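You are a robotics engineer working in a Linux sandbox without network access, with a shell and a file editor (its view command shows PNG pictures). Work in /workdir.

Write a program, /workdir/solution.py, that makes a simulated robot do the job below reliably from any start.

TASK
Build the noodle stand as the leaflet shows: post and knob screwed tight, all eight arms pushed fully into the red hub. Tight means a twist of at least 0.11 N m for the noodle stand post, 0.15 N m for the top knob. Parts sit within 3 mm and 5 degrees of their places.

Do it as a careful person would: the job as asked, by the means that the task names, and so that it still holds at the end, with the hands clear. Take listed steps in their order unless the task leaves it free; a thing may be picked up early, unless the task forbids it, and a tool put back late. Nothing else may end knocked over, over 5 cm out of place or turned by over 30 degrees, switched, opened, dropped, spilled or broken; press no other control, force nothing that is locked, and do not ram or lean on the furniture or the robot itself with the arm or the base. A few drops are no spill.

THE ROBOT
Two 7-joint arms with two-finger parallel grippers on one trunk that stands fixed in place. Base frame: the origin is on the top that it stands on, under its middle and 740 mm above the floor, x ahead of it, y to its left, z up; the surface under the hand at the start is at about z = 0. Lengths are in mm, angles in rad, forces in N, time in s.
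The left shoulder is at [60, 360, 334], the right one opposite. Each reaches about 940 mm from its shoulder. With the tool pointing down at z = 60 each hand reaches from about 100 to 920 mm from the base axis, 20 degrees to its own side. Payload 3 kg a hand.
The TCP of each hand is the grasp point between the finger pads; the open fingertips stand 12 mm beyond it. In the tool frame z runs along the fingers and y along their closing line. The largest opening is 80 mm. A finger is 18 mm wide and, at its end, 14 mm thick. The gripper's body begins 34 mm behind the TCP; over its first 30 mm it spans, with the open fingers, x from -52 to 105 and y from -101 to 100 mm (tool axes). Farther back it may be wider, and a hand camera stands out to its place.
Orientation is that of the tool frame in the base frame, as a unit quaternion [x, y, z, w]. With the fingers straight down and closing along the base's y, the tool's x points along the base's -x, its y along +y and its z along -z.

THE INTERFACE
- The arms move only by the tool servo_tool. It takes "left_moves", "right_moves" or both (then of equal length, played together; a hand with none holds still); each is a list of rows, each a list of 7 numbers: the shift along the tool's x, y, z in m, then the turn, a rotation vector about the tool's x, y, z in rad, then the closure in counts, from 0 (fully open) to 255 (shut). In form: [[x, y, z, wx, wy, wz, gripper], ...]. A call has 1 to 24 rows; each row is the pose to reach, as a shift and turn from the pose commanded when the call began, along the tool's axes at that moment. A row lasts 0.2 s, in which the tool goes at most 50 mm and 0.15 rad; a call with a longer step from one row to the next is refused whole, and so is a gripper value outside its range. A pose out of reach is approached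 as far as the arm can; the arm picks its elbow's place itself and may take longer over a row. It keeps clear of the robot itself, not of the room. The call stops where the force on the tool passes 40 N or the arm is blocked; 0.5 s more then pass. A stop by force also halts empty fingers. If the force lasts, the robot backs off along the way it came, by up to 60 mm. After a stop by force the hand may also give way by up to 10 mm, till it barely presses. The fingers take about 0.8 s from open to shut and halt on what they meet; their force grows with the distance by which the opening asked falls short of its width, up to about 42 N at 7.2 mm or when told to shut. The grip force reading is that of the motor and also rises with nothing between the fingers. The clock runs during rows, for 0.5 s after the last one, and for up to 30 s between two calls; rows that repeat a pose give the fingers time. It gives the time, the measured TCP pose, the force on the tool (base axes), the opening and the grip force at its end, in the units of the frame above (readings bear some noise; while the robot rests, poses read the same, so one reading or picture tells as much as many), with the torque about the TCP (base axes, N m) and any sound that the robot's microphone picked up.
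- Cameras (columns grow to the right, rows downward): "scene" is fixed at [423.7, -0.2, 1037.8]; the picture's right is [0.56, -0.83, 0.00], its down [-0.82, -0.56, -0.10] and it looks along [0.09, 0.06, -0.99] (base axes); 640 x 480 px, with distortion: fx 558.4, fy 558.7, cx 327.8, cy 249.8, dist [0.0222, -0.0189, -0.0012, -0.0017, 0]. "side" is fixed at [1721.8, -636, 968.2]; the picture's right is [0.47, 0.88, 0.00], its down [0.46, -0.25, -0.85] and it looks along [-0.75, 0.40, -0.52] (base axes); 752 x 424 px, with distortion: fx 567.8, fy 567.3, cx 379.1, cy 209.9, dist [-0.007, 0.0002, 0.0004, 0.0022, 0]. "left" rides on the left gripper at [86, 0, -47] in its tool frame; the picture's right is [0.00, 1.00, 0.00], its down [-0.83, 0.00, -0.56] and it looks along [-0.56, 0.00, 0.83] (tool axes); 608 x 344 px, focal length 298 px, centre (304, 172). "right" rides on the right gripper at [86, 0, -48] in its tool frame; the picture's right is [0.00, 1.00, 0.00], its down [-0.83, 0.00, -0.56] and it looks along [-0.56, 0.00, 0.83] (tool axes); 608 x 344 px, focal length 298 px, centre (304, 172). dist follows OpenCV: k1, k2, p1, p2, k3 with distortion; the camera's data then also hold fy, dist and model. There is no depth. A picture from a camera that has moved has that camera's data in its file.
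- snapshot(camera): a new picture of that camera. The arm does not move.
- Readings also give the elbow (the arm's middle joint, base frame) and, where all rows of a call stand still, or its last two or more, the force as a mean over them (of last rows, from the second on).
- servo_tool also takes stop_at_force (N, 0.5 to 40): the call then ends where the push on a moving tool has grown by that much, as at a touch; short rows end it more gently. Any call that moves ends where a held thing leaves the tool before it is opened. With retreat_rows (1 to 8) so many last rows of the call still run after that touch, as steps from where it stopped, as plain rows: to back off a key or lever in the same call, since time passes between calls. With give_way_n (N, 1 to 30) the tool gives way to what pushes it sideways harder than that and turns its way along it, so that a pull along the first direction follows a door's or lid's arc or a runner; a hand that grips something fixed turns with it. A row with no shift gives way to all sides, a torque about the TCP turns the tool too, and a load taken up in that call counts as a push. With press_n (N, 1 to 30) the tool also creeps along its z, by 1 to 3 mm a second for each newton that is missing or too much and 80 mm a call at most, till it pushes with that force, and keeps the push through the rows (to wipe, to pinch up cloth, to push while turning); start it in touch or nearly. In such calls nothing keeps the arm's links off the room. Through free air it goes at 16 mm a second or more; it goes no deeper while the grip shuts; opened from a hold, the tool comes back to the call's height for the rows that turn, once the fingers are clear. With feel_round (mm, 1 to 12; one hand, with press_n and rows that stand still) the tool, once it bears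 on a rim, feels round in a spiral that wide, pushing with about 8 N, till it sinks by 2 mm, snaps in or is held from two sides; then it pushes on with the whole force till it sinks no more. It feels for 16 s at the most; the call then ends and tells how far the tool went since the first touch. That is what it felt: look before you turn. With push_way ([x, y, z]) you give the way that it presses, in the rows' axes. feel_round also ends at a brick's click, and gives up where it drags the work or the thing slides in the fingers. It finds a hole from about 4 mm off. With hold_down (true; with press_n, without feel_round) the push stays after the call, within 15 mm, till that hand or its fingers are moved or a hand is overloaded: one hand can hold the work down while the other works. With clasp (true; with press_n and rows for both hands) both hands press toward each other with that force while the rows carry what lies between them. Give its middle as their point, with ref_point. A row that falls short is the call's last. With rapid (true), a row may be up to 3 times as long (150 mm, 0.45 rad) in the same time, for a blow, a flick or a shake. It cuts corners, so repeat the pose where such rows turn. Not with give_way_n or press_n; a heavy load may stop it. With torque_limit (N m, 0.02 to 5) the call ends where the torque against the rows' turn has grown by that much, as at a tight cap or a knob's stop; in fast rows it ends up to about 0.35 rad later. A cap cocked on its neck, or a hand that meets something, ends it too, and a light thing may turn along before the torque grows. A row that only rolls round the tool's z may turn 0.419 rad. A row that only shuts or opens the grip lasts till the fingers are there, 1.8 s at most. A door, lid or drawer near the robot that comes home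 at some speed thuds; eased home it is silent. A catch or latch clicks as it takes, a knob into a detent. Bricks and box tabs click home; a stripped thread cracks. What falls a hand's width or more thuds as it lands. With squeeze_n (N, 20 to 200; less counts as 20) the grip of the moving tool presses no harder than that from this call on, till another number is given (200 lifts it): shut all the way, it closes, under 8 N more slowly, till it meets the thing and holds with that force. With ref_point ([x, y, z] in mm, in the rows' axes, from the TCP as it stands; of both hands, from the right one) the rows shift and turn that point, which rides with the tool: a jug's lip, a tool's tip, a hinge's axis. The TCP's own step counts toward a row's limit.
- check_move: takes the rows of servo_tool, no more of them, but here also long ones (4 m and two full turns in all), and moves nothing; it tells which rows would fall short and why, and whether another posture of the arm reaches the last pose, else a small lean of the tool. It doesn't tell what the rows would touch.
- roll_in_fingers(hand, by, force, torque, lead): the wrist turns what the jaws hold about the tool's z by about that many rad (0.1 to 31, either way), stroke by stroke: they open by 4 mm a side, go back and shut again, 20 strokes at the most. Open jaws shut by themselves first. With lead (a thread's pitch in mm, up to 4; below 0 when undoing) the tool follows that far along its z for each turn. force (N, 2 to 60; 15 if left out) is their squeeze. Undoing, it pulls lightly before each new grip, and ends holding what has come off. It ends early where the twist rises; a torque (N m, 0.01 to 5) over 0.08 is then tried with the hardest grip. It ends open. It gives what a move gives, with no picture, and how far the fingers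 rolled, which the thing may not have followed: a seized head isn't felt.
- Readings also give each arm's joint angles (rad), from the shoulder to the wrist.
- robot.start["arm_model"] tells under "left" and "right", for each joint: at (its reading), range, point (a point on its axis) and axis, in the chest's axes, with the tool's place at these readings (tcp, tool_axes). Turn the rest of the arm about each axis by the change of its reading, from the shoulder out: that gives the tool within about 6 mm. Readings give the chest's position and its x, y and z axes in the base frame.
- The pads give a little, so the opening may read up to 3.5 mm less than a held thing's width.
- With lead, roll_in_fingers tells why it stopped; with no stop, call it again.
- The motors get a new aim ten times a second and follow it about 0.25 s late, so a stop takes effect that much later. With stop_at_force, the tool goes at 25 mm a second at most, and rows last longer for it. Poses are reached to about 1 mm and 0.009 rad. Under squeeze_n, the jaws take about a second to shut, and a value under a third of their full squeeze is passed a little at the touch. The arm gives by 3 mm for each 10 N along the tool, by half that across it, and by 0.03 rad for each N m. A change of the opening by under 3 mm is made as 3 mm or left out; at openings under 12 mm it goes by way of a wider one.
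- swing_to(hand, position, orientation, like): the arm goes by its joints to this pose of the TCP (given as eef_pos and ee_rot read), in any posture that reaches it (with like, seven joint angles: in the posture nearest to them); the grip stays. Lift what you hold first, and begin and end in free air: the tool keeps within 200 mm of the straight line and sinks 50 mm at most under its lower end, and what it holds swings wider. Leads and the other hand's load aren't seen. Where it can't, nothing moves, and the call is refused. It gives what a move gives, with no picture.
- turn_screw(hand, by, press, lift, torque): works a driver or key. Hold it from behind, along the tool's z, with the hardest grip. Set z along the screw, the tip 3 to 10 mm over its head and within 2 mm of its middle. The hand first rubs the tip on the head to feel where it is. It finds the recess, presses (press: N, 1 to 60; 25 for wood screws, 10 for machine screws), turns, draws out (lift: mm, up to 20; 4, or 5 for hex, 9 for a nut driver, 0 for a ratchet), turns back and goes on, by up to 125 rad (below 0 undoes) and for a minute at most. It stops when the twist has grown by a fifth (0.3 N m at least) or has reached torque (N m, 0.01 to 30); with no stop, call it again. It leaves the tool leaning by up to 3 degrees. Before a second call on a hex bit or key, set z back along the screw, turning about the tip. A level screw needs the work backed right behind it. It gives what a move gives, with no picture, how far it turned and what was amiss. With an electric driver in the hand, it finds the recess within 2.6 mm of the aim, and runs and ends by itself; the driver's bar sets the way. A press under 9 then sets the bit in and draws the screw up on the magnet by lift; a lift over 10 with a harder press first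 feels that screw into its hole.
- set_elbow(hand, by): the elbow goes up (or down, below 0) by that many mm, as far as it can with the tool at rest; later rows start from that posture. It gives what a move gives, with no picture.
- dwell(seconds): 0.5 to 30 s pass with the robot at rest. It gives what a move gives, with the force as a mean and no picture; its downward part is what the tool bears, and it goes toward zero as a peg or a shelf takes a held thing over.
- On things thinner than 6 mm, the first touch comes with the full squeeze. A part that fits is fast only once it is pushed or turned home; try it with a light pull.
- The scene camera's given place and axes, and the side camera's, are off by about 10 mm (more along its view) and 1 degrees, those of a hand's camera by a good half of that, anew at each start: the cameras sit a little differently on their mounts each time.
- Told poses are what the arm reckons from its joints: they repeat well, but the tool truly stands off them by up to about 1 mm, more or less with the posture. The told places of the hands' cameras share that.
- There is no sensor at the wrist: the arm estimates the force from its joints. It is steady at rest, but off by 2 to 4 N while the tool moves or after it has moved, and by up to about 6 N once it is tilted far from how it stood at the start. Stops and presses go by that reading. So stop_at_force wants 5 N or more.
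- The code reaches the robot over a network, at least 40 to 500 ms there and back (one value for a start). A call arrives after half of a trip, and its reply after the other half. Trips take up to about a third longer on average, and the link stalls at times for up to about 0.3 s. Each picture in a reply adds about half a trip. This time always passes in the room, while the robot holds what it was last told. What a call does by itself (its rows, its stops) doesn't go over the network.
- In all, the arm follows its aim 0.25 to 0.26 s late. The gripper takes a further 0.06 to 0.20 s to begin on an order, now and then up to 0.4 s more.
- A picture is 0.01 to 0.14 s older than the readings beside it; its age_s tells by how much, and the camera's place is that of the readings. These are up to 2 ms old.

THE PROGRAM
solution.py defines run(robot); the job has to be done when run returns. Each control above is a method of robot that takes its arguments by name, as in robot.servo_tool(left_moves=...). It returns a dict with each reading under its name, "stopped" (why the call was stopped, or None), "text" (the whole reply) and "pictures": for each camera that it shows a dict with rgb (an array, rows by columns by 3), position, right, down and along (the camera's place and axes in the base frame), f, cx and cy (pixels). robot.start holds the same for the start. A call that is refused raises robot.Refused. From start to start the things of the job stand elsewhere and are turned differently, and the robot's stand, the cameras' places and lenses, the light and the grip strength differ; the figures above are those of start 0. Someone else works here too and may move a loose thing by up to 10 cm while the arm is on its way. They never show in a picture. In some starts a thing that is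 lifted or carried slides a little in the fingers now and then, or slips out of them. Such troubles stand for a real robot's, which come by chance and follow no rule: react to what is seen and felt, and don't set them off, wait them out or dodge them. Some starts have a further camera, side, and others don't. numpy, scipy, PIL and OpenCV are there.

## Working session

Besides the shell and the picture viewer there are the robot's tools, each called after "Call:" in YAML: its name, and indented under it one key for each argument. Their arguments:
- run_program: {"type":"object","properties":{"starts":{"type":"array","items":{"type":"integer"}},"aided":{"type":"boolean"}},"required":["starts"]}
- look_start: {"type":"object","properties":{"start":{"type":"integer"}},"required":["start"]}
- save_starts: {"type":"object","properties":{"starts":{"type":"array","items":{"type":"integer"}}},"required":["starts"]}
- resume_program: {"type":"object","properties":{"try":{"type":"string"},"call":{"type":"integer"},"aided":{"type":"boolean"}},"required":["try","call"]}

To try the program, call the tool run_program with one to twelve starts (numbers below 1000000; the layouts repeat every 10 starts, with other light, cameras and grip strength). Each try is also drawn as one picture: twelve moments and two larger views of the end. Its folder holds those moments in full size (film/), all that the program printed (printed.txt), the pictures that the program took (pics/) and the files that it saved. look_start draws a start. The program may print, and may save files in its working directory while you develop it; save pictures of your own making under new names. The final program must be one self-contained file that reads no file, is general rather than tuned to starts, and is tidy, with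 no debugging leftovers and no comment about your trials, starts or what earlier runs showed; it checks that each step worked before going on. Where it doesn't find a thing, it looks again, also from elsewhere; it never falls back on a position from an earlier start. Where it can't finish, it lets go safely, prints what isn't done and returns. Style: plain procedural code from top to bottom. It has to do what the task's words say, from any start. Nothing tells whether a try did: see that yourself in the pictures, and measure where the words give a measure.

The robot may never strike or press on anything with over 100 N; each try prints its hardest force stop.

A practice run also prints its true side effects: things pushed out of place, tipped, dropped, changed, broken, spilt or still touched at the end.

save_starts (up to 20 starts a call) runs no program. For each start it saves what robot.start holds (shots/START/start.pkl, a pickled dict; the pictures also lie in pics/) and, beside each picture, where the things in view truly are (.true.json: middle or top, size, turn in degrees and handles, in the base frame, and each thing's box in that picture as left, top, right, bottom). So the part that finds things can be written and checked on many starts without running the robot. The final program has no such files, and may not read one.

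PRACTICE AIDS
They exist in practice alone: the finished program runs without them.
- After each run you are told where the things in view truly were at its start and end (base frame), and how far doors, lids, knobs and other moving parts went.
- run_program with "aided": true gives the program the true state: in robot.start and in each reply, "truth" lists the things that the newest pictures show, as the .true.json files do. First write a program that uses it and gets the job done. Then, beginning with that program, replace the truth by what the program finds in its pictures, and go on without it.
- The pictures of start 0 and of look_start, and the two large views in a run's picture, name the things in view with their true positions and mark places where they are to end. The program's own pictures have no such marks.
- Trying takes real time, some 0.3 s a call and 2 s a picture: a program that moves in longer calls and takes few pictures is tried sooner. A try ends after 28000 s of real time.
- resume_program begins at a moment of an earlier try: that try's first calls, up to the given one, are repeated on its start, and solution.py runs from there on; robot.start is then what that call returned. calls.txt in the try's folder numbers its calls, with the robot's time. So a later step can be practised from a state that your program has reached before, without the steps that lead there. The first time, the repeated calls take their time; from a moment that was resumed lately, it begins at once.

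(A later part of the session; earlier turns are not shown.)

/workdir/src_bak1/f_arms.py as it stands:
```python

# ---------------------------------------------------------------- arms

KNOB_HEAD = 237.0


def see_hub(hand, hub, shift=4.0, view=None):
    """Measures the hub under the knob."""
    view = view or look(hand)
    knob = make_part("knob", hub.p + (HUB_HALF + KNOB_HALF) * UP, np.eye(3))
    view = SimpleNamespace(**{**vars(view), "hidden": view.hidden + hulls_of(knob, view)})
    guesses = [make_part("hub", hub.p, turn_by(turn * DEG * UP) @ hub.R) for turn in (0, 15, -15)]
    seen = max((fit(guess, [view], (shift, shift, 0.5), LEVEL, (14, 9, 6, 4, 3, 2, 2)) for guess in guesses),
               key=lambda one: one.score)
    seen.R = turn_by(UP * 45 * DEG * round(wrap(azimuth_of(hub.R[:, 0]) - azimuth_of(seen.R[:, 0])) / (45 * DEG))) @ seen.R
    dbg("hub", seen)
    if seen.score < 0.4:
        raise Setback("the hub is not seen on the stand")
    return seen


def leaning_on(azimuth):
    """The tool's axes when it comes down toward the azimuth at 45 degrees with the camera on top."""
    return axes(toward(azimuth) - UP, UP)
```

View /workdir/v/a.png

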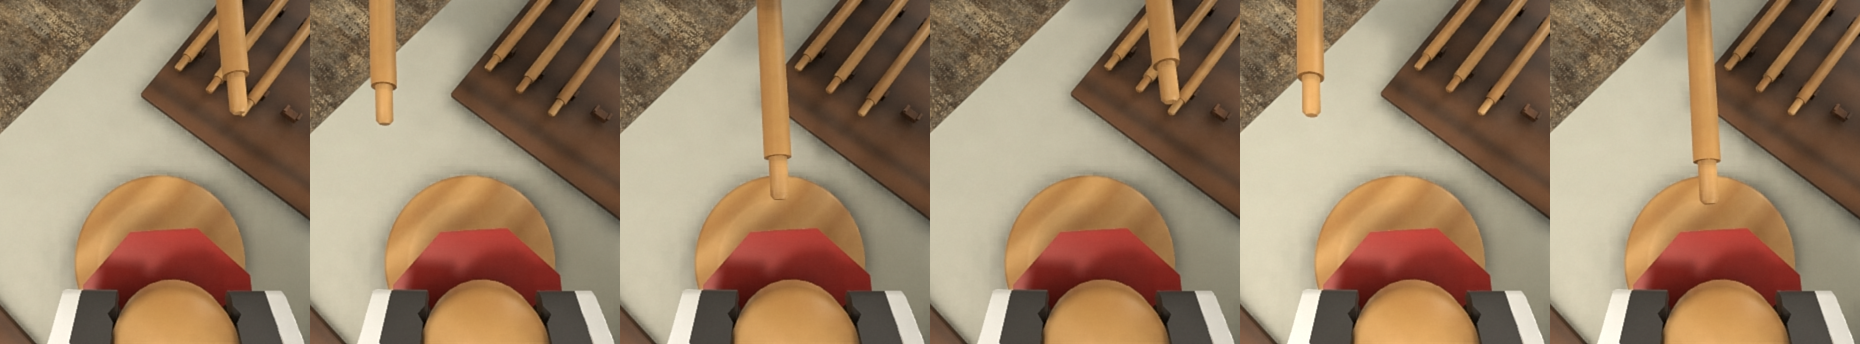

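```bash
cd /workdir && wc -l src/*.py && cat src/a_base.py src/c_motion.py
```

```text
  112 src/a_base.py
  236 src/b_vision.py
  244 src/c_motion.py
  308 src/d_pick.py
  103 src/dev.py
  198 src/e_post.py
  190 src/f_arms.py
   73 src/g_main.py
 1464 total
"""Builds the noodle stand in the leaflet's order: post, hub, knob, a cross of four arms, the other four.

Lengths are in mm and angles in rad. A pose is a place p and a matrix R whose columns are its axes.
A part is a pose with a kind; its z axis points to the stud (post), the head (knob) or the tenon (arm).
"""
import math
from types import SimpleNamespace

import cv2
import numpy as np
from scipy.ndimage import gaussian_filter1d, map_coordinates
from scipy.spatial.transform import Rotation

UP = np.array([0.0, 0.0, 1.0])
HANDS = ("left", "right")
OTHER = {"left": "right", "right": "left"}
SIDE = {"left": 1, "right": -1}
DEG = math.pi / 180

# Measures of the parts.
BOSS_TOP, FOOT_STUD_TOP = 26.0, 40.0
POST_HALF, POST_STUD = 80.0, 40.0
HUB_HALF, HUB_FACE = 13.0, 29.0
KNOB_HALF = 19.0
ARM_HALF, TENON = 84.0, 18.0
POST_TOP = BOSS_TOP + 2 * POST_HALF
HUB_MIDDLE = POST_TOP + HUB_HALF
KNOB_MIDDLE = HUB_MIDDLE + HUB_HALF + KNOB_HALF
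KNOB_HEAD = KNOB_MIDDLE + 6
SEAT = HUB_FACE - TENON

# Measures of the hand.
CAMERA_IN_TOOL = np.array([86.0, 0.0, -47.0])
CAMERA_LEAN = 34.2 * DEG
PALM = 34.0
CLEAR_Z = 320.0
SHOULDER = {hand: np.array([60.0, 360.0 * SIDE[hand], 334.0]) for hand in HANDS}
MEETING = np.array([450.0, 0.0, 390.0])
STILL = (0, 0, 0, 0, 0, 0)

# The robot, its last readings and what has been found out about it and about the table.
bot = SimpleNamespace()


class Setback(Exception):
    """A step did not work out and may be tried again."""


# ---------------------------------------------------------------- geometry

def unit(v):
    return np.asarray(v, float) / np.linalg.norm(v)


def wrap(angle, period=2 * math.pi):
    return (angle + period / 2) % period - period / 2


def toward(azimuth):
    return np.array([math.cos(azimuth), math.sin(azimuth), 0.0])


def azimuth_of(v):
    return math.atan2(v[1], v[0])


def flat(v):
    return np.array([v[0], v[1], 0.0])


def turn_by(rotvec):
    return Rotation.from_rotvec(rotvec).as_matrix()


def turn_of(R):
    return Rotation.from_matrix(R).as_rotvec()


def turn_between(a, b):
    """The shortest rotation vector that takes the unit vector a to b."""
    axis = np.cross(a, b)
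    sine = np.linalg.norm(axis)
    return axis * math.atan2(sine, a @ b) / max(sine, 1e-9)


def axes(z, x):
    """Axes with the given z, and x as near to the given one as may be."""
    z = unit(z)
    x = unit(x - z * (x @ z))
    return np.column_stack([x, np.cross(z, x), z])


def pointing_down(azimuth):
    """The tool's axes with the fingers down and the camera's side toward the azimuth."""
    return axes(-UP, toward(azimuth))


def make_part(kind, p, R):
    return SimpleNamespace(kind=kind, p=np.array(p, float), R=R, score=0.0)


def point_on(part, height):
    return part.p + part.R[:, 2] * height


def in_frame(part, p, R):
    return make_part(part.kind, R.T @ (part.p - p), R.T @ part.R)


def from_frame(part, p, R):
    return make_part(part.kind, p + R @ part.p, R @ part.R)


# ---------------------------------------------------------------- moving

def note_pose(hand):
    R = Rotation.from_quat(bot.reading[hand + "_ee_rot"]).as_matrix()
    bot.told[hand] = np.array(bot.reading[hand + "_eef_pos"]), R


def pose(hand):
    p, R = bot.told[hand]
    return p + bot.shift[hand], R


def aim(hand):
    """The pose last commanded, from which the next rows count."""
    p, R = bot.aim[hand]
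    return p + bot.shift[hand], R


def opening(hand):
    return bot.reading[hand + "_gripper_width"]


def play(hand, rows, **options):
    """Runs rows of shifts (mm) and turns along the tool's axes and tells why they stopped, if they did.

    The commanded pose is not told. It is reckoned from the rows and drawn toward the readings, which scatter.
    """
    p, R = bot.aim[hand]
    p, R = p + R @ rows[-1][:3], R @ turn_by(rows[-1][3:])
    moves = [[float(v) for v in (*np.divide(row[:3], 1000), *row[3:])] + [bot.closure[hand]] for row in rows]
    bot.reading = bot.robot.servo_tool(**{hand + "_moves": moves}, **options)
    note_pose(hand)
    shift, turn = bot.told[hand][0] - p, turn_of(R.T @ bot.told[hand][1])
    lost = bot.reading["stopped"] or "press_n" in options or np.linalg.norm(shift) + 100 * np.linalg.norm(turn) > 4
    gain = 1.0 if lost else 0.3 if np.any(rows[-1]) else 0.0
    bot.aim[hand] = p + gain * shift, R @ turn_by(gain * turn)
    return bot.reading["stopped"]


def set_opening(hand, width):
    """Takes effect with the hand's next rows."""
    bot.closure[hand] = round(255 * (1 - min(width, 80) / 80))


def grip(hand, width):
    set_opening(hand, width)
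    play(hand, [STILL])


def outward(hand, p):
    """The azimuth from the hand's shoulder to a place."""
    return azimuth_of(p - SHOULDER[hand])


def shoulder_distance(hand, p):
    return np.linalg.norm(flat(p - SHOULDER[hand]))


def wrist_middle(hand, p):
    """The azimuth of the camera's side at which the wrist can roll equally far both ways."""
    return outward(hand, p) + 135 * DEG * SIDE[hand]


def lean_and_roll(hand, p, R):
    lean = turn_between(-UP, R[:, 2])
    middle = wrist_middle(hand, p)
    return lean, middle + wrap(azimuth_of((turn_by(-lean) @ R)[:, 0]) - middle)


def roll_left(hand, way):
    """How far the wrist can still roll clockwise (way 1) or back (way -1)."""
    low, high = bot.robot.start["arm_model"][hand]["range"][6]
    angle = bot.reading[hand + "_joint angles"][6]
    return (angle - low if way * SIDE[hand] > 0 else high - angle) - 0.2


def travel(hand, p, R, step=45, **options):
    """Moves in a line, rolling the way that the wrist can, and tells why it stopped, if it did."""
    for _ in range(5):
        p0, R0 = aim(hand)
        (lean0, roll0), (lean1, roll1) = lean_and_roll(hand, p0, R0), lean_and_roll(hand, p, R)
        turn = np.linalg.norm(lean1 - lean0) + abs(roll1 - roll0)
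        count = max(1, math.ceil(np.linalg.norm(p - p0) / step), math.ceil(turn / 0.125))
        rows = []
        for share in np.arange(1, min(count, 24) + 1) / count:
            turned = turn_by(lean0 + (lean1 - lean0) * share) @ pointing_down(roll0 + (roll1 - roll0) * share)
            rows.append((*(R0.T @ (p - p0) * share), *turn_of(R0.T @ turned)))
        stopped = play(hand, rows, **options)
        if stopped or count <= 24:
            break
    return stopped


def miss_of(hand, p, R):
    """How far the tool is from a pose, with a turn counted at 100 mm from the TCP."""
    p0, R0 = pose(hand)
    return np.linalg.norm(p - p0) + 100 * np.linalg.norm(turn_of(R0.T @ R))


def move(hand, p, R=None, within=8.0, step=45):
    R = aim(hand)[1] if R is None else R
    for _ in range(2):
        stopped = travel(hand, p, R, step)
        if stopped:
            raise Setback(f"the {hand} hand was stopped: {stopped}")
        if miss_of(hand, p, R) < within:
            return
    raise Setback(f"the {hand} hand does not reach {np.round(p)}")


def swing(hand, p, R):
    """Goes by the joints, which takes out the twist that the arm gathers in straight moves."""
    roll = lean_and_roll(hand, p, R)[1] - wrist_middle(hand, p)
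    reach = (shoulder_distance(hand, p) - 420) / 380
    like = [-SIDE[hand] * outward(hand, p), reach - 0.25, 0, 2.35 - 1.3 * reach, 0, 1.1, SIDE[hand] * roll - 0.785]
    told = p - bot.shift[hand]
    try:
        bot.reading = bot.robot.swing_to(hand=hand, position=told.tolist(), like=like,
                                         orientation=Rotation.from_matrix(R).as_quat().tolist())
    except bot.robot.Refused:
        dbg("swing refused", hand, p, str(sys.exc_info()[1]))
        move(hand, p, R, within=25)
        return
    note_pose(hand)
    bot.aim[hand] = bot.told[hand]
    if miss_of(hand, p, R) > 25:
        raise Setback(f"the {hand} hand does not reach {np.round(p)}")


def rise(hand, z):
    p = aim(hand)[0]
    if p[2] < z - 3:
        move(hand, flat(p) + z * UP, within=25)


def go_over(hand, p, R, z=CLEAR_Z):
    """Moves to a pose by way of a height at which nothing stands."""
    rise(hand, z)
    swing(hand, flat(p) + max(z, p[2]) * UP, R)
    if p[2] < z:
        move(hand, p, R)


def park(hand):
    place = np.array([430.0, 560.0 * SIDE[hand], CLEAR_Z])
    if np.linalg.norm(pose(hand)[0] - place) > 20:
        go_over(hand, place, pointing_down(SIDE[hand] * 90 * DEG))


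def tool_pose_for(held, p, R):
    """The tool's pose that puts a held part at the given pose."""
    turned = R @ held.R.T
    return p - turned @ held.p, turned


# ---------------------------------------------------------------- looking

def finger_hulls(hand, view):
    p, R = pose(hand)
    inner = opening(hand) / 2 + 0.5
    finger = np.array([(x, y, z) for x in (-1, 1) for y, z in ((0, 12), (14, 12), (0, -20), (24, -20))], float)
    finger = finger * (10, 1, 1) + (0, inner, 0)
    return [hull_of(project(view, (finger * (1, side, 1)) @ R.T + p)) for side in (-1, 1)]


def look(hand):
    view = make_view(bot.robot.snapshot(camera=hand)["pictures"][hand])
    bot.told[hand] = tool_pose_for(bot.camera[hand], view.p, view.R)
    view.p += bot.shift[hand]
    view = remounted(view, bot.mount[hand])
    view.hidden = finger_hulls(hand, view)
    return view


def look_from(hand, p, R):
    """A view from the pose, or from as near to it as the arm gets."""
    if miss_of(hand, p, R) > 8 and travel(hand, p, R):
        raise Setback(f"the {hand} hand was stopped: {bot.reading['stopped']}")
    return look(hand)


def look_pose(point, azimuth, elevation, distance):
    """The tool's pose whose camera faces the point from that azimuth, elevation and distance."""
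    def downward(angle):
        return -toward(azimuth) * math.cos(angle) - UP * math.sin(angle)

    R = axes(downward(elevation + CAMERA_LEAN), toward(azimuth))
    return point - downward(elevation) * distance - R @ CAMERA_IN_TOOL, R


def own_side(hand):
    """The azimuth from the foot to the hand's board."""
    return bot.front + SIDE[hand] * 90 * DEG


def mount_and_foot(views, foot):
    """Fits the camera's place on the hand, and the foot's on the table, to all views at once."""
    stiffness = np.diag(1 / np.array([10, 10, 10, 0.02, 0.02, 0.02, 30, 30, 2.0]) ** 2)
    moved = np.zeros(9)
    for reach in (30, 24, 18, 12, 9, 6, 4, 3, 2, 2, 2):
        normal, pull = stiffness.copy(), -stiffness @ moved
        for view in views:
            view = remounted(view, moved[:6])
            points, miss, slope, clear, _ = find_edges(make_part("foot", foot.p + moved[6:], foot.R), view, reach)
            J = np.hstack([-slope @ view.R, -np.cross(points - view.p, slope) @ view.R, slope])
            weighted = J.T * edge_weights(miss, clear, reach)
            normal += weighted @ J
            pull += weighted @ miss
        moved += np.linalg.solve(normal, pull)
    foot = make_part("foot", foot.p + moved[6:], foot.R)
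    foot.score = min(match(foot, remounted(view, moved[:6]))[0] for view in views)
    return moved[:6], foot


def calibrate(hand, foot):
    """Finds how the hand's camera truly sits, from views all round the foot; gives the foot's place."""
    bot.mount[hand], views = np.zeros(6), []
    for turn, elevation, distance, aside in ((0, 58, 270, 0), (70, 66, 260, 60), (0, 76, 230, -50),
                                             (-25, 34, 220, 50), (-80, 62, 240, -60), (-50, 56, 170, 0)):
        azimuth = own_side(hand) + SIDE[hand] * turn * DEG
        p, R = look_pose(foot.p + 10 * UP + aside * toward(azimuth + 90 * DEG), azimuth, elevation * DEG, distance)
        if not views:
            go_over(hand, p, R)
        views.append(look_from(hand, p, R))
        if len(views) == 1:
            foot = nearest(detect("foot", views, 0.4), foot.p, 200)
            foot = make_part("foot", on_level(views[0], project(views[0], foot.p[None]), 0)[0], foot.R)
    bot.mount[hand], foot = mount_and_foot(views, foot)
    dbg("calibrate", hand, bot.mount[hand][:3], bot.mount[hand][3:] / DEG, foot)
    if foot.score < 0.6:
        raise Setback("the views of the foot do not agree")
    return foot


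def nearest(parts, p, within):
    parts = [part for part in parts if np.linalg.norm(flat(part.p - p)) < within]
    if not parts:
        raise Setback(f"nothing like the part is seen near {np.round(p[:2])}")
    return min(parts, key=lambda part: np.linalg.norm(flat(part.p - p)))


def room_view():
    return make_view(bot.robot.snapshot(camera="scene")["pictures"]["scene"])
```

```bash
cd /workdir && cat src/d_pick.py
```

```text
# ---------------------------------------------------------------- finding parts

def survey():
    """Finds the foot and the way the boards face, and sets both hands' cameras right."""
    for hand in HANDS:
        park(hand)
    view = room_view()
    feet = detect("foot", [view])
    if not feet:
        raise Setback("the foot is not seen")
    arms = detect("arm", [view])
    bot.front = wrap(np.angle(sum(np.exp(2j * azimuth_of(arm.R[:, 2])) for arm in arms)) / 2 + 90 * DEG, math.pi)
    foot = make_part("foot", on_level(view, project(view, feet[0].p[None]), 0)[0], np.eye(3))
    room_shift = -foot.p
    for hand in HANDS:
        bot.shift[hand] = np.zeros(3)
        seen = calibrate(hand, foot)
        if hand == "left":
            foot.p = flat(seen.p)
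        elif np.linalg.norm(seen.p - foot.p) > 6:
            raise Setback("the hands do not agree on the foot's place")
        bot.shift[hand] = foot.p - seen.p
        park(hand)
    bot.stand, bot.room_shift = foot, room_shift + foot.p
    note_hints(view)
    dbg("survey", bot.front / DEG, bot.stand, bot.shift, bot.room_shift)


def note_hints(view):
    """Notes where the room's camera shows things like the parts."""
    for kind in ("post", "hub", "knob", "arm"):
        bot.hints[kind] = detect(kind, [view], 0.45)
        for part in bot.hints[kind]:
            part.p = on_level(view, project(view, part.p[None]), 24)[0] + bot.room_shift


def hand_for(p):
    return "left" if (p - bot.stand.p) @ toward(own_side("left")) > 0 else "right"


def urgency(part):
    """Orders parts: prints on the leaflet last, those in a tight spot first, then hand by hand from the stand out."""
    hand, away = hand_for(part.p), part.p - bot.stand.p
    return away @ toward(bot.front) < -200, cramp(hand, part.p) == 0, SIDE[hand], np.linalg.norm(flat(away))


def look_round(hand, p):
    """Two views of a place from a safe height."""
    views = []
    for turn in (-30, 30):
        turn += 45 if shoulder_distance(hand, p) < 520 else 135
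        place = look_pose(p, outward(hand, p) + SIDE[hand] * turn * DEG, 58 * DEG, 360)
        if not views:
            go_over(hand, *place)
        views.append(look_from(hand, *place))
    return views


def likely_places(kind):
    """Where to look for a part: where it was seen, where the room's camera shows it now, then all round the stand."""
    for anew in (False, True):
        if anew:
            for hand in HANDS:
                park(hand)
            note_hints(room_view())
        for hint in sorted(bot.hints[kind], key=urgency):
            bot.hints[kind] = [other for other in bot.hints[kind] if other is not hint]
            yield hint.p
    for ahead, aside in ((0, 240), (0, -240), (130, 60), (130, -60), (-130, 100), (-130, -100), (0, 420), (0, -420)):
        yield flat(bot.stand.p) + ahead * toward(bot.front) + aside * toward(own_side("left")) + 20 * UP


def seek(kind):
    """Finds a loose part of the kind; gives the hand for it, the part and the views that show it."""
    for p in likely_places(kind):
        hand = hand_for(p)
        park(OTHER[hand])
        views = look_round(hand, p)
        parts = detect(kind, views) or detect(kind, views[::-1])
        dbg("seek", p, parts)
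        if parts:
            part = min(parts, key=lambda one: np.linalg.norm(one.p - p))
            return hand_for(part.p), part, views
    raise Setback(f"no loose {kind} is to be seen")


# ---------------------------------------------------------------- taking parts

def is_lying(part):
    return abs(part.R[2, 2]) < 0.7


def cramp(hand, p):
    """How far the tool has to lean toward the shoulder at a place that lies too near it."""
    return max(0.0, 320 - shoulder_distance(hand, p)) / 3.8 * DEG


def grip_pose(hand, part):
    """The tool's pose that takes the part from above, and the opening for it."""
    axis = part.R[:, 2]
    if part.kind in ("arm", "post"):
        along, width = (-36, 28) if part.kind == "arm" else (0, 46)
        if part.kind == "arm" and cramp(hand, point_on(part, along)) > 0:
            along = 45
        p, R = point_on(part, along), axes(axis * axis[2] - UP, -axis)
        p[2] = max(p[2], 13.5 if p[2] < (10.5 if part.kind == "arm" else 17.5) else 22.5)
    else:
        side = outward(hand, part.p) + math.pi if cramp(hand, part.p) > 0 else bot.front
        if part.kind == "hub":
            p, width = part.p + 3 * UP, 76
            side += wrap(azimuth_of(part.R[:, 0]) - side, 45 * DEG)
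        else:
            p, width = part.p + (7 if axis[2] > 0 else 16) * UP, 54
        R = pointing_down(side)
    lean = cramp(hand, p) * np.sign(-R[:, 0] @ toward(outward(hand, p)))
    return p, R @ turn_by((0, lean, 0)), width


def refit(part, views):
    turn = (0.1, 0.1, 0.1) if is_lying(part) else LEVEL if part.kind == "hub" else (0, 0, 0)
    return fit(part, views, (8, 8, 8), turn, (9, 6, 4, 3, 2, 2))


def take(hand, part, views):
    """Comes down on a part, checking its place on the way, grips it and lifts it off."""
    for height in (120, 45):
        p, R, width = grip_pose(hand, part)
        set_opening(hand, width)
        if height > 100:
            go_over(hand, p + height * UP, R)
        move(hand, p + height * UP, R)
        views = views[-2:] + [look(hand)]
        part = refit(part, views)
        dbg("take", height, part)
        if part.score < 0.5:
            raise Setback(f"the {part.kind} is no longer where it was")
    p, R, width = grip_pose(hand, part)
    move(hand, p + 24 * UP, R)
    if travel(hand, p, R, stop_at_force=7) and pose(hand)[0][2] > p[2] + 5:
        raise Setback(f"something lies in the way beside the {part.kind}")
    move(hand, pose(hand)[0] + UP if bot.reading["stopped"] else p, R)
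    close_on(hand, part)
    bot.taken_from = p
    rise(hand, 70)
    see_held(hand)


GRIP_WIDTHS = {"post": (22, 28), "hub": (54, 60), "knob": (18, 34), "arm": (7.5, 13.5)}


def has_grip(hand, kind):
    least, most = GRIP_WIDTHS[kind]
    return bot.closure[hand] == 255 and least < opening(hand) < most


def check_grip(hand, kind):
    if not has_grip(hand, kind):
        raise Setback(f"the {hand} hand does not hold the {kind}")


def close_on(hand, part):
    """Shuts the fingers, which draw the part to their middle, and notes its pose in the tool's axes."""
    grip(hand, 0)
    check_grip(hand, part.kind)
    held = in_frame(part, *pose(hand))
    held.p[1] -= point_on(held, -held.p @ held.R[:, 2])[1]
    if part.kind == "arm":
        held.p[1], held.R = 0.0, axes(held.R[:, 2] * (1, 0, 1), held.R[:, 0])
    bot.held[hand] = held


def let_go(hand, width):
    grip(hand, width)
    bot.held[hand] = None


def carried(hand):
    """The held part in the base frame."""
    return from_frame(bot.held[hand], *pose(hand))


def in_tool_axes(view, hand):
    p, R = pose(hand)
    return SimpleNamespace(**{**vars(view), "p": R.T @ (view.p - p), "R": R.T @ view.R})


def fit_held(hand, views, sideways):
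    """Measures how a part now lies in the fingers: it may have slid along the pads or tipped between them."""
    held, best = bot.held[hand], None
    check_grip(hand, held.kind)
    for tip in (0, 4, -4, 8, -8, 13, -13):
        guess = from_frame(held, np.zeros(3), turn_by((0, tip * DEG, 0)))
        seen = fit(guess, views, (4, sideways, 4), (0.02, 0.1, 0.02), (14, 10, 7, 5, 3, 2, 2))
        best = seen if best is None or seen.score > best.score + 0.03 else best
        if best.score > 0.7:
            break
    dbg("held", held, "->", best, in_truth(hand))
    if best.score < 0.4:
        raise Setback(f"the {held.kind} is not seen in the {hand} hand")
    bot.held[hand] = best


def see_held(hand):
    fit_held(hand, [in_tool_axes(look(hand), hand)], 1)


def carry_pose(hand, p, way, R):
    """The tool's pose, leaned from R no more than need be, with the held part at p and its z along the way."""
    held = bot.held[hand]
    return tool_pose_for(held, p, turn_by(turn_between(R @ held.R[:, 2], way)) @ R @ held.R)


# ---------------------------------------------------------------- from hand to hand

def withdraw(hand, width, distance=70):
    let_go(hand, width)
    p, R = pose(hand)
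    move(hand, p - distance * R[:, 2], within=25)


def see_offered(taker):
    part = fit(carried(OTHER[taker]), [look(taker)], (3, 3, 3), (0.03, 0.03, 0.03))
    dbg("offered", carried(OTHER[taker]), "->", part)
    truth(part.kind)
    check_grip(OTHER[taker], part.kind)
    if part.score < 0.3:
        raise Setback(f"the {part.kind} is not seen between the hands")
    return part


def pass_post(giver):
    """Stands the post upright in the air and takes it by its top with the other hand, the stud against the palm."""
    taker = OTHER[giver]
    middle = bot.stand.p + 30 * toward(own_side(giver)) + 190 * UP
    level = axes(toward(own_side(taker)), -UP)
    rise(giver, 150)
    move(giver, *carry_pose(giver, middle, UP, level))
    see_held(giver)
    move(giver, *carry_pose(giver, middle, UP, level))
    R = pointing_down(own_side(taker))
    set_opening(taker, 50)
    go_over(taker, point_on(carried(giver), POST_HALF + POST_STUD + 30), R, 340)
    post = see_offered(taker)
    R = axes(-post.R[:, 2], R[:, 0])
    top = point_on(post, POST_HALF + POST_STUD - PALM)
    move(taker, top + 8 * post.R[:, 2], R)
    travel(taker, top - 4 * post.R[:, 2], R, step=1.5, stop_at_force=5)
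    close_on(taker, post)
    bot.held[taker].p[2] = POST_HALF + POST_STUD - PALM
    withdraw(giver, 60, 90)
    park(giver)


def pass_across(giver):
    """Passes a part between hands that face each other: an arm goes by its butt end, a knob by its head."""
    taker = OTHER[giver]
    way, ahead = np.array([0.0, SIDE[giver], 0.0]), toward(0)
    park(taker)
    rise(giver, CLEAR_Z)
    swing(giver, MEETING + 100 * way, pointing_down(0))
    move(giver, MEETING, axes(-way, ahead))
    see_held(giver)

    def grip_on(part):
        axis = part.R[:, 2]
        if part.kind == "knob":
            return point_on(part, 8), axes(-axis, -UP)
        return point_on(part, -55), axes(way - axis * (axis @ way), -axis)

    set_opening(taker, 56)
    p, R = grip_on(carried(giver))
    swing(taker, p - 200 * way, pointing_down(0 if bot.held[giver].kind == "arm" else azimuth_of(-way)))
    move(taker, p - 50 * R[:, 2], R)
    part = see_offered(taker)
    p, R = grip_on(part)
    move(taker, p - 25 * R[:, 2], R)
    move(taker, p, R, within=3, step=10)
    close_on(taker, part)
    withdraw(giver, 56)
    for hand in (giver, taker):
        move(hand, MEETING + 200 * SIDE[hand] * toward(90 * DEG), pointing_down(0), within=25)
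    park(giver)
    see_held(taker)


def is_ready(held):
    """Whether a part lies in the fingers so that it can be mounted."""
    if held.kind == "arm":
        return held.p[0] < -20 and held.R[0, 2] < -0.9
    return held.kind == "hub" or held.R[2, 2] < -0.6


def fetch(kind):
    """Gets a part of the kind into a hand, gripped so that it can be mounted, and gives that hand."""
    hand = next((hand for hand in HANDS if bot.held[hand]), None)
    if hand is None:
        hand, part, views = seek(kind)
        park(OTHER[hand])
        make_room(hand, part)
        take(hand, part, views)
    if is_ready(bot.held[hand]):
        return hand
    if kind == "post":
        pass_post(hand)
    else:
        pass_across(hand)
    return OTHER[hand]
```

```bash
cd /workdir && cat src/f_arms.py src/g_main.py
```

```text
# ---------------------------------------------------------------- arms

def hole_azimuth(hole):
    return azimuth_of(bot.stand.R[:, 0]) + hole * 45 * DEG


def see_arm(hole, views):
    """Fits an arm to a hole, in which it droops a little; gives how well it fits and how far it stands out."""
    way = toward(hole_azimuth(hole))
    axis = unit(0.04 * UP - way)
    seated = make_part("arm", bot.stand.p + HUB_FACE * way - (ARM_HALF - TENON) * axis, axes(axis, UP))
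    covers = [bot.stand, on_stand("knob", KNOB_MIDDLE)]
    views = [SimpleNamespace(**{**vars(view), "hidden": view.hidden + [h for c in covers for h in hulls_of(c, view)]})
             for view in views]
    seen = fit(seated, views, (5, 5, 0.5), (0.005, 0.005, 0.04))
    dbg("  hole", hole, [round(match(seen, view)[0], 2) for view in views], float((seen.p - seated.p) @ way))
    return np.mean([match(seen, view)[0] for view in views]), (seen.p - seated.p) @ way


def count_arms(hand):
    """Looks at the stand from two sides and notes, for each filled hole, how far its arm stands out."""
    views = [look_over(hand, turn) for turn in (110, 40)]
    seen = {hole: see_arm(hole, views) for hole in range(8)}
    bot.arms = {hole: gap for hole, (score, gap) in seen.items() if score > 0.45}
    dbg("count", [(hole, round(score, 2), round(float(gap), 1)) for hole, (score, gap) in seen.items()])
    inserted()


def next_holes():
    """The free holes that complete the first cross, or else all free holes."""
    free = [hole for hole in range(8) if hole not in bot.arms]
    return [hole for hole in free if all((hole - other) % 2 == 0 for other in bot.arms)] or free


def over_knob(hand, azimuth):
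    """Brings the open hand down round the knob's head."""
    set_opening(hand, 70)
    go_over(hand, flat(bot.stand.p) + (KNOB_HEAD + 30) * UP, pointing_down(azimuth))
    see_stand(look(hand))
    move(hand, flat(bot.stand.p) + KNOB_HEAD * UP)


def turn_stand(hand, angle):
    """Turns the stand by its knob, clockwise so that no thread loosens, with most of its weight in the hand."""
    angle = min(angle, 110 * DEG)
    over_knob(hand, outward(hand, bot.stand.p) + SIDE[hand] * 100 * DEG + angle)
    grip(hand, 0)
    check_grip(hand, "knob")
    count = math.ceil(angle / 0.1)
    play(hand, [(0, 0, -1.5, 0, 0, angle * n / count) for n in range(count + 1)] + [(0, 0, 0, 0, 0, angle)] * 2)
    grip(hand, 70)
    bot.stand.R = turn_by(-angle * UP) @ bot.stand.R
    rise(hand, CLEAR_Z)


def make_room(hand, part):
    """Turns the stand if one of its arms lies in the way of the hand that is to come down on a part."""
    p, R, _ = grip_pose(hand, part)
    level = pointing_down(azimuth_of(R[:, 0]))

    def room(angle):
        points = [bot.stand.p + r * toward(hole_azimuth(hole) - angle) for hole in bot.arms for r in (100, 140, 185)]
        return min([10.0] + [max(abs(x - 25) - 85, abs(y) - 102) for x, y, _ in (np.array(points) - p) @ level])

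    for _ in range(3 if bot.arms else 0):
        angle = max(np.arange(0, 360, 5) * DEG, key=room)
        dbg("room", room(0), angle / DEG, room(angle))
        if room(angle) < room(0) + 5:
            return
        turn_stand(hand, angle)
        count_arms(hand)


def hold_stand(hand, wanted):
    """Turns one of the wanted holes away from the hand's shoulder, holds the knob and gives that hole.

    The hand leans back, which leaves room for the other one and puts its camera over the hole.
    """
    for _ in range(6):
        count_arms(hand)
        away = outward(hand, bot.stand.p)
        angles = {hole: (hole_azimuth(hole) - away + 10 * DEG) % (2 * math.pi) - 10 * DEG for hole in wanted()}
        if not angles:
            raise Setback("the stand's arms are not as they were")
        hole = min(angles, key=angles.get)
        if angles[hole] < 10 * DEG:
            over_knob(hand, away)
            move(hand, flat(bot.stand.p) + KNOB_HEAD * UP, axes(toward(away) - UP, UP))
            grip(hand, 0)
            check_grip(hand, "knob")
            return hole
        turn_stand(hand, angles[hole])
    raise Setback("the stand does not turn")


def leave_stand(hand):
    grip(hand, 70)
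    p, R = aim(hand)
    move(hand, p - 60 * R[:, 2] + 45 * UP, within=25)


def slide_in(hand, hole):
    """Slides the held arm into a hole of the stand, which the other hand holds and watches, and pushes it home."""
    def at(tip, above=0.0, aside=0.0):
        azimuth = hole_azimuth(hole)
        p = bot.stand.p + (tip + ARM_HALF) * toward(azimuth) + aside * toward(azimuth + 90 * DEG) + above * UP
        return carry_pose(hand, p, -toward(azimuth), pointing_down(azimuth))

    def tip_distance():
        return np.linalg.norm(flat(point_on(carried(hand), ARM_HALF) - bot.stand.p))

    def shown_at(*place):
        move(hand, *at(*place))
        view = look(OTHER[hand])
        see_stand(view)
        view.hidden += hulls_of(on_stand("foot", 0), view)
        return in_tool_axes(view, hand)

    view = look(OTHER[hand])
    see_stand(view)
    if see_arm(hole, [view])[0] > 0.45:
        raise Setback("the hole is not free")
    p, R = aim(hand)
    move(hand, p + max(0, 205 - tip_distance()) * R[:, 0])
    rise(hand, HUB_MIDDLE + 55)
    move(hand, *at(80, 55, 38 * SIDE[hand]))
    for above in (0, 0, 2, -2, 4, -4):
        views = [shown_at(80, 0, aside * SIDE[hand]) for aside in (38, -38)]
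        fit_held(hand, views, 3)
        fit_held(hand, views + [shown_at(40, above)], 1)
        dbg("front", point_on(carried(hand), ARM_HALF) - bot.stand.p)
        move(hand, *at(34, above))
        travel(hand, *at(19, above), step=1.5, stop_at_force=7)
        dbg("entered", tip_distance())
        if tip_distance() < 23:
            travel(hand, *at(SEAT - 4, above), step=2)
            dbg("pushed", tip_distance(), np.array(bot.reading[hand + "_contact_force"]) @ toward(hole_azimuth(hole)))
            let_go(hand, 40)
            return
        move(hand, *at(45, above))
    raise Setback("the arm does not go into the hole")


def push_butt(hand, hole):
    """Pushes an arm that sits in its hole home with the shut fingers."""
    way, R = toward(hole_azimuth(hole)), pointing_down(hole_azimuth(hole))
    touch = bot.stand.p + (SEAT + 2 * ARM_HALF + 9) * way - 6 * UP
    set_opening(hand, 0)
    go_over(hand, touch + 25 * way, R)
    travel(hand, touch - 4 * way, R, step=1.5)
    move(hand, touch + 25 * way, R)
    set_opening(hand, 40)


def mount_arm():
    hand = fetch("arm")
    hole = hold_stand(OTHER[hand], next_holes)
    slide_in(hand, hole)
    rise(hand, HUB_MIDDLE + 50)
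    park(hand)
    view = look(OTHER[hand])
    see_stand(view)
    score, bot.arms[hole] = see_arm(hole, [view])
    dbg("mounted", hole, score, bot.arms[hole])
    inserted()
    leave_stand(OTHER[hand])
    if score < 0.45:
        del bot.arms[hole]
        raise Setback("the arm did not stay in its hole")


def standing_out():
    return [hole for hole, gap in bot.arms.items() if gap > 1.5]


def finish_arms():
    """Checks that all eight arms are there and pushes home any that stands out."""
    for _ in range(12):
        park("right")
        count_arms("left")
        if len(bot.arms) < 8:
            mount_arm()
        elif standing_out():
            push_butt("right", hold_stand("left", standing_out))
            park("right")
            leave_stand("left")
        else:
            return
    raise Setback("not all arms are fully in")

# ---------------------------------------------------------------- the job

def wake(robot):
    bot.robot, bot.reading = robot, robot.start
    bot.closure, bot.shift, bot.mount, bot.told, bot.aim, bot.camera, bot.held = {}, {}, {}, {}, {}, {}, {}
    bot.stand, bot.placed, bot.arms, bot.hints = None, set(), {}, {}
    for hand in HANDS:
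        bot.closure[hand], bot.shift[hand], bot.mount[hand], bot.held[hand] = 0, np.zeros(3), np.zeros(6), None
        note_pose(hand)
        bot.aim[hand] = bot.told[hand]
        view = make_view(robot.start["pictures"][hand])
        bot.camera[hand] = in_frame(make_part("camera", view.p, view.R), *bot.told[hand])


def clear_hands():
    """Draws both hands back and parks them; only a loose part stays in the fingers."""
    for hand in HANDS:
        if bot.held[hand] and (bot.held[OTHER[hand]] or not has_grip(hand, bot.held[hand].kind)):
            bot.held[hand] = None
    for hand in sorted(HANDS, key=lambda one: bot.held[one] is None):
        if not bot.held[hand]:
            grip(hand, max(opening(hand) + 14, 30))
        p, R = aim(hand)
        if p[2] < CLEAR_Z - 10 or R[2, 2] > -0.7:
            travel(hand, p - 40 * R[:, 2], R)
    for hand in sorted(HANDS, key=lambda one: -pose(one)[1][2, 2] < 0.9):
        park(hand)


def put_down(hand):
    """Lowers a held part onto the hand's board, or as near to it as it touches down, and lets go."""
    part, R = bot.held[hand], level_tool(hand)
    depth = max((piece @ part.R.T + part.p)[:, 2].max() for piece in SHAPES[part.kind])
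    p = flat(bot.stand.p) + 310 * toward(own_side(hand)) + (max(depth, 12) + 10) * UP
    go_over(hand, p + 45 * UP, R)
    travel(hand, p, R, step=3, stop_at_force=5)
    let_go(hand, opening(hand) + 16)


def persist(step, tries=5):
    """Runs a step till it works out."""
    for attempt in range(tries):
        try:
            if attempt:
                clear_hands()
            if attempt and bot.stand:
                look_over("right" if bot.held["left"] else "left")
                clear_hands()
            return step()
        except (Setback, bot.robot.Refused) as trouble:
            dbg("SETBACK", step.__name__, trouble)
            print(f"setback: {trouble}")
    raise Setback("gave up")


STEPS = [(survey, "finding the foot"), (mount_post, "post"), (mount_hub, "hub"), (mount_knob, "knob"),
         *((mount_arm, f"arm {n}") for n in range(1, 9)), (finish_arms, "check of the arms")]


def build(first=0):
    for number, (step, name) in list(enumerate(STEPS))[first:]:
        try:
            persist(step)
            checkpoint(number + 1)
        except Setback:
            print("not done:", ", ".join(name for _, name in STEPS[number:]))
            break
    clear_hands()
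    for hand in HANDS:
        if bot.held[hand]:
            put_down(hand)
            park(hand)
```

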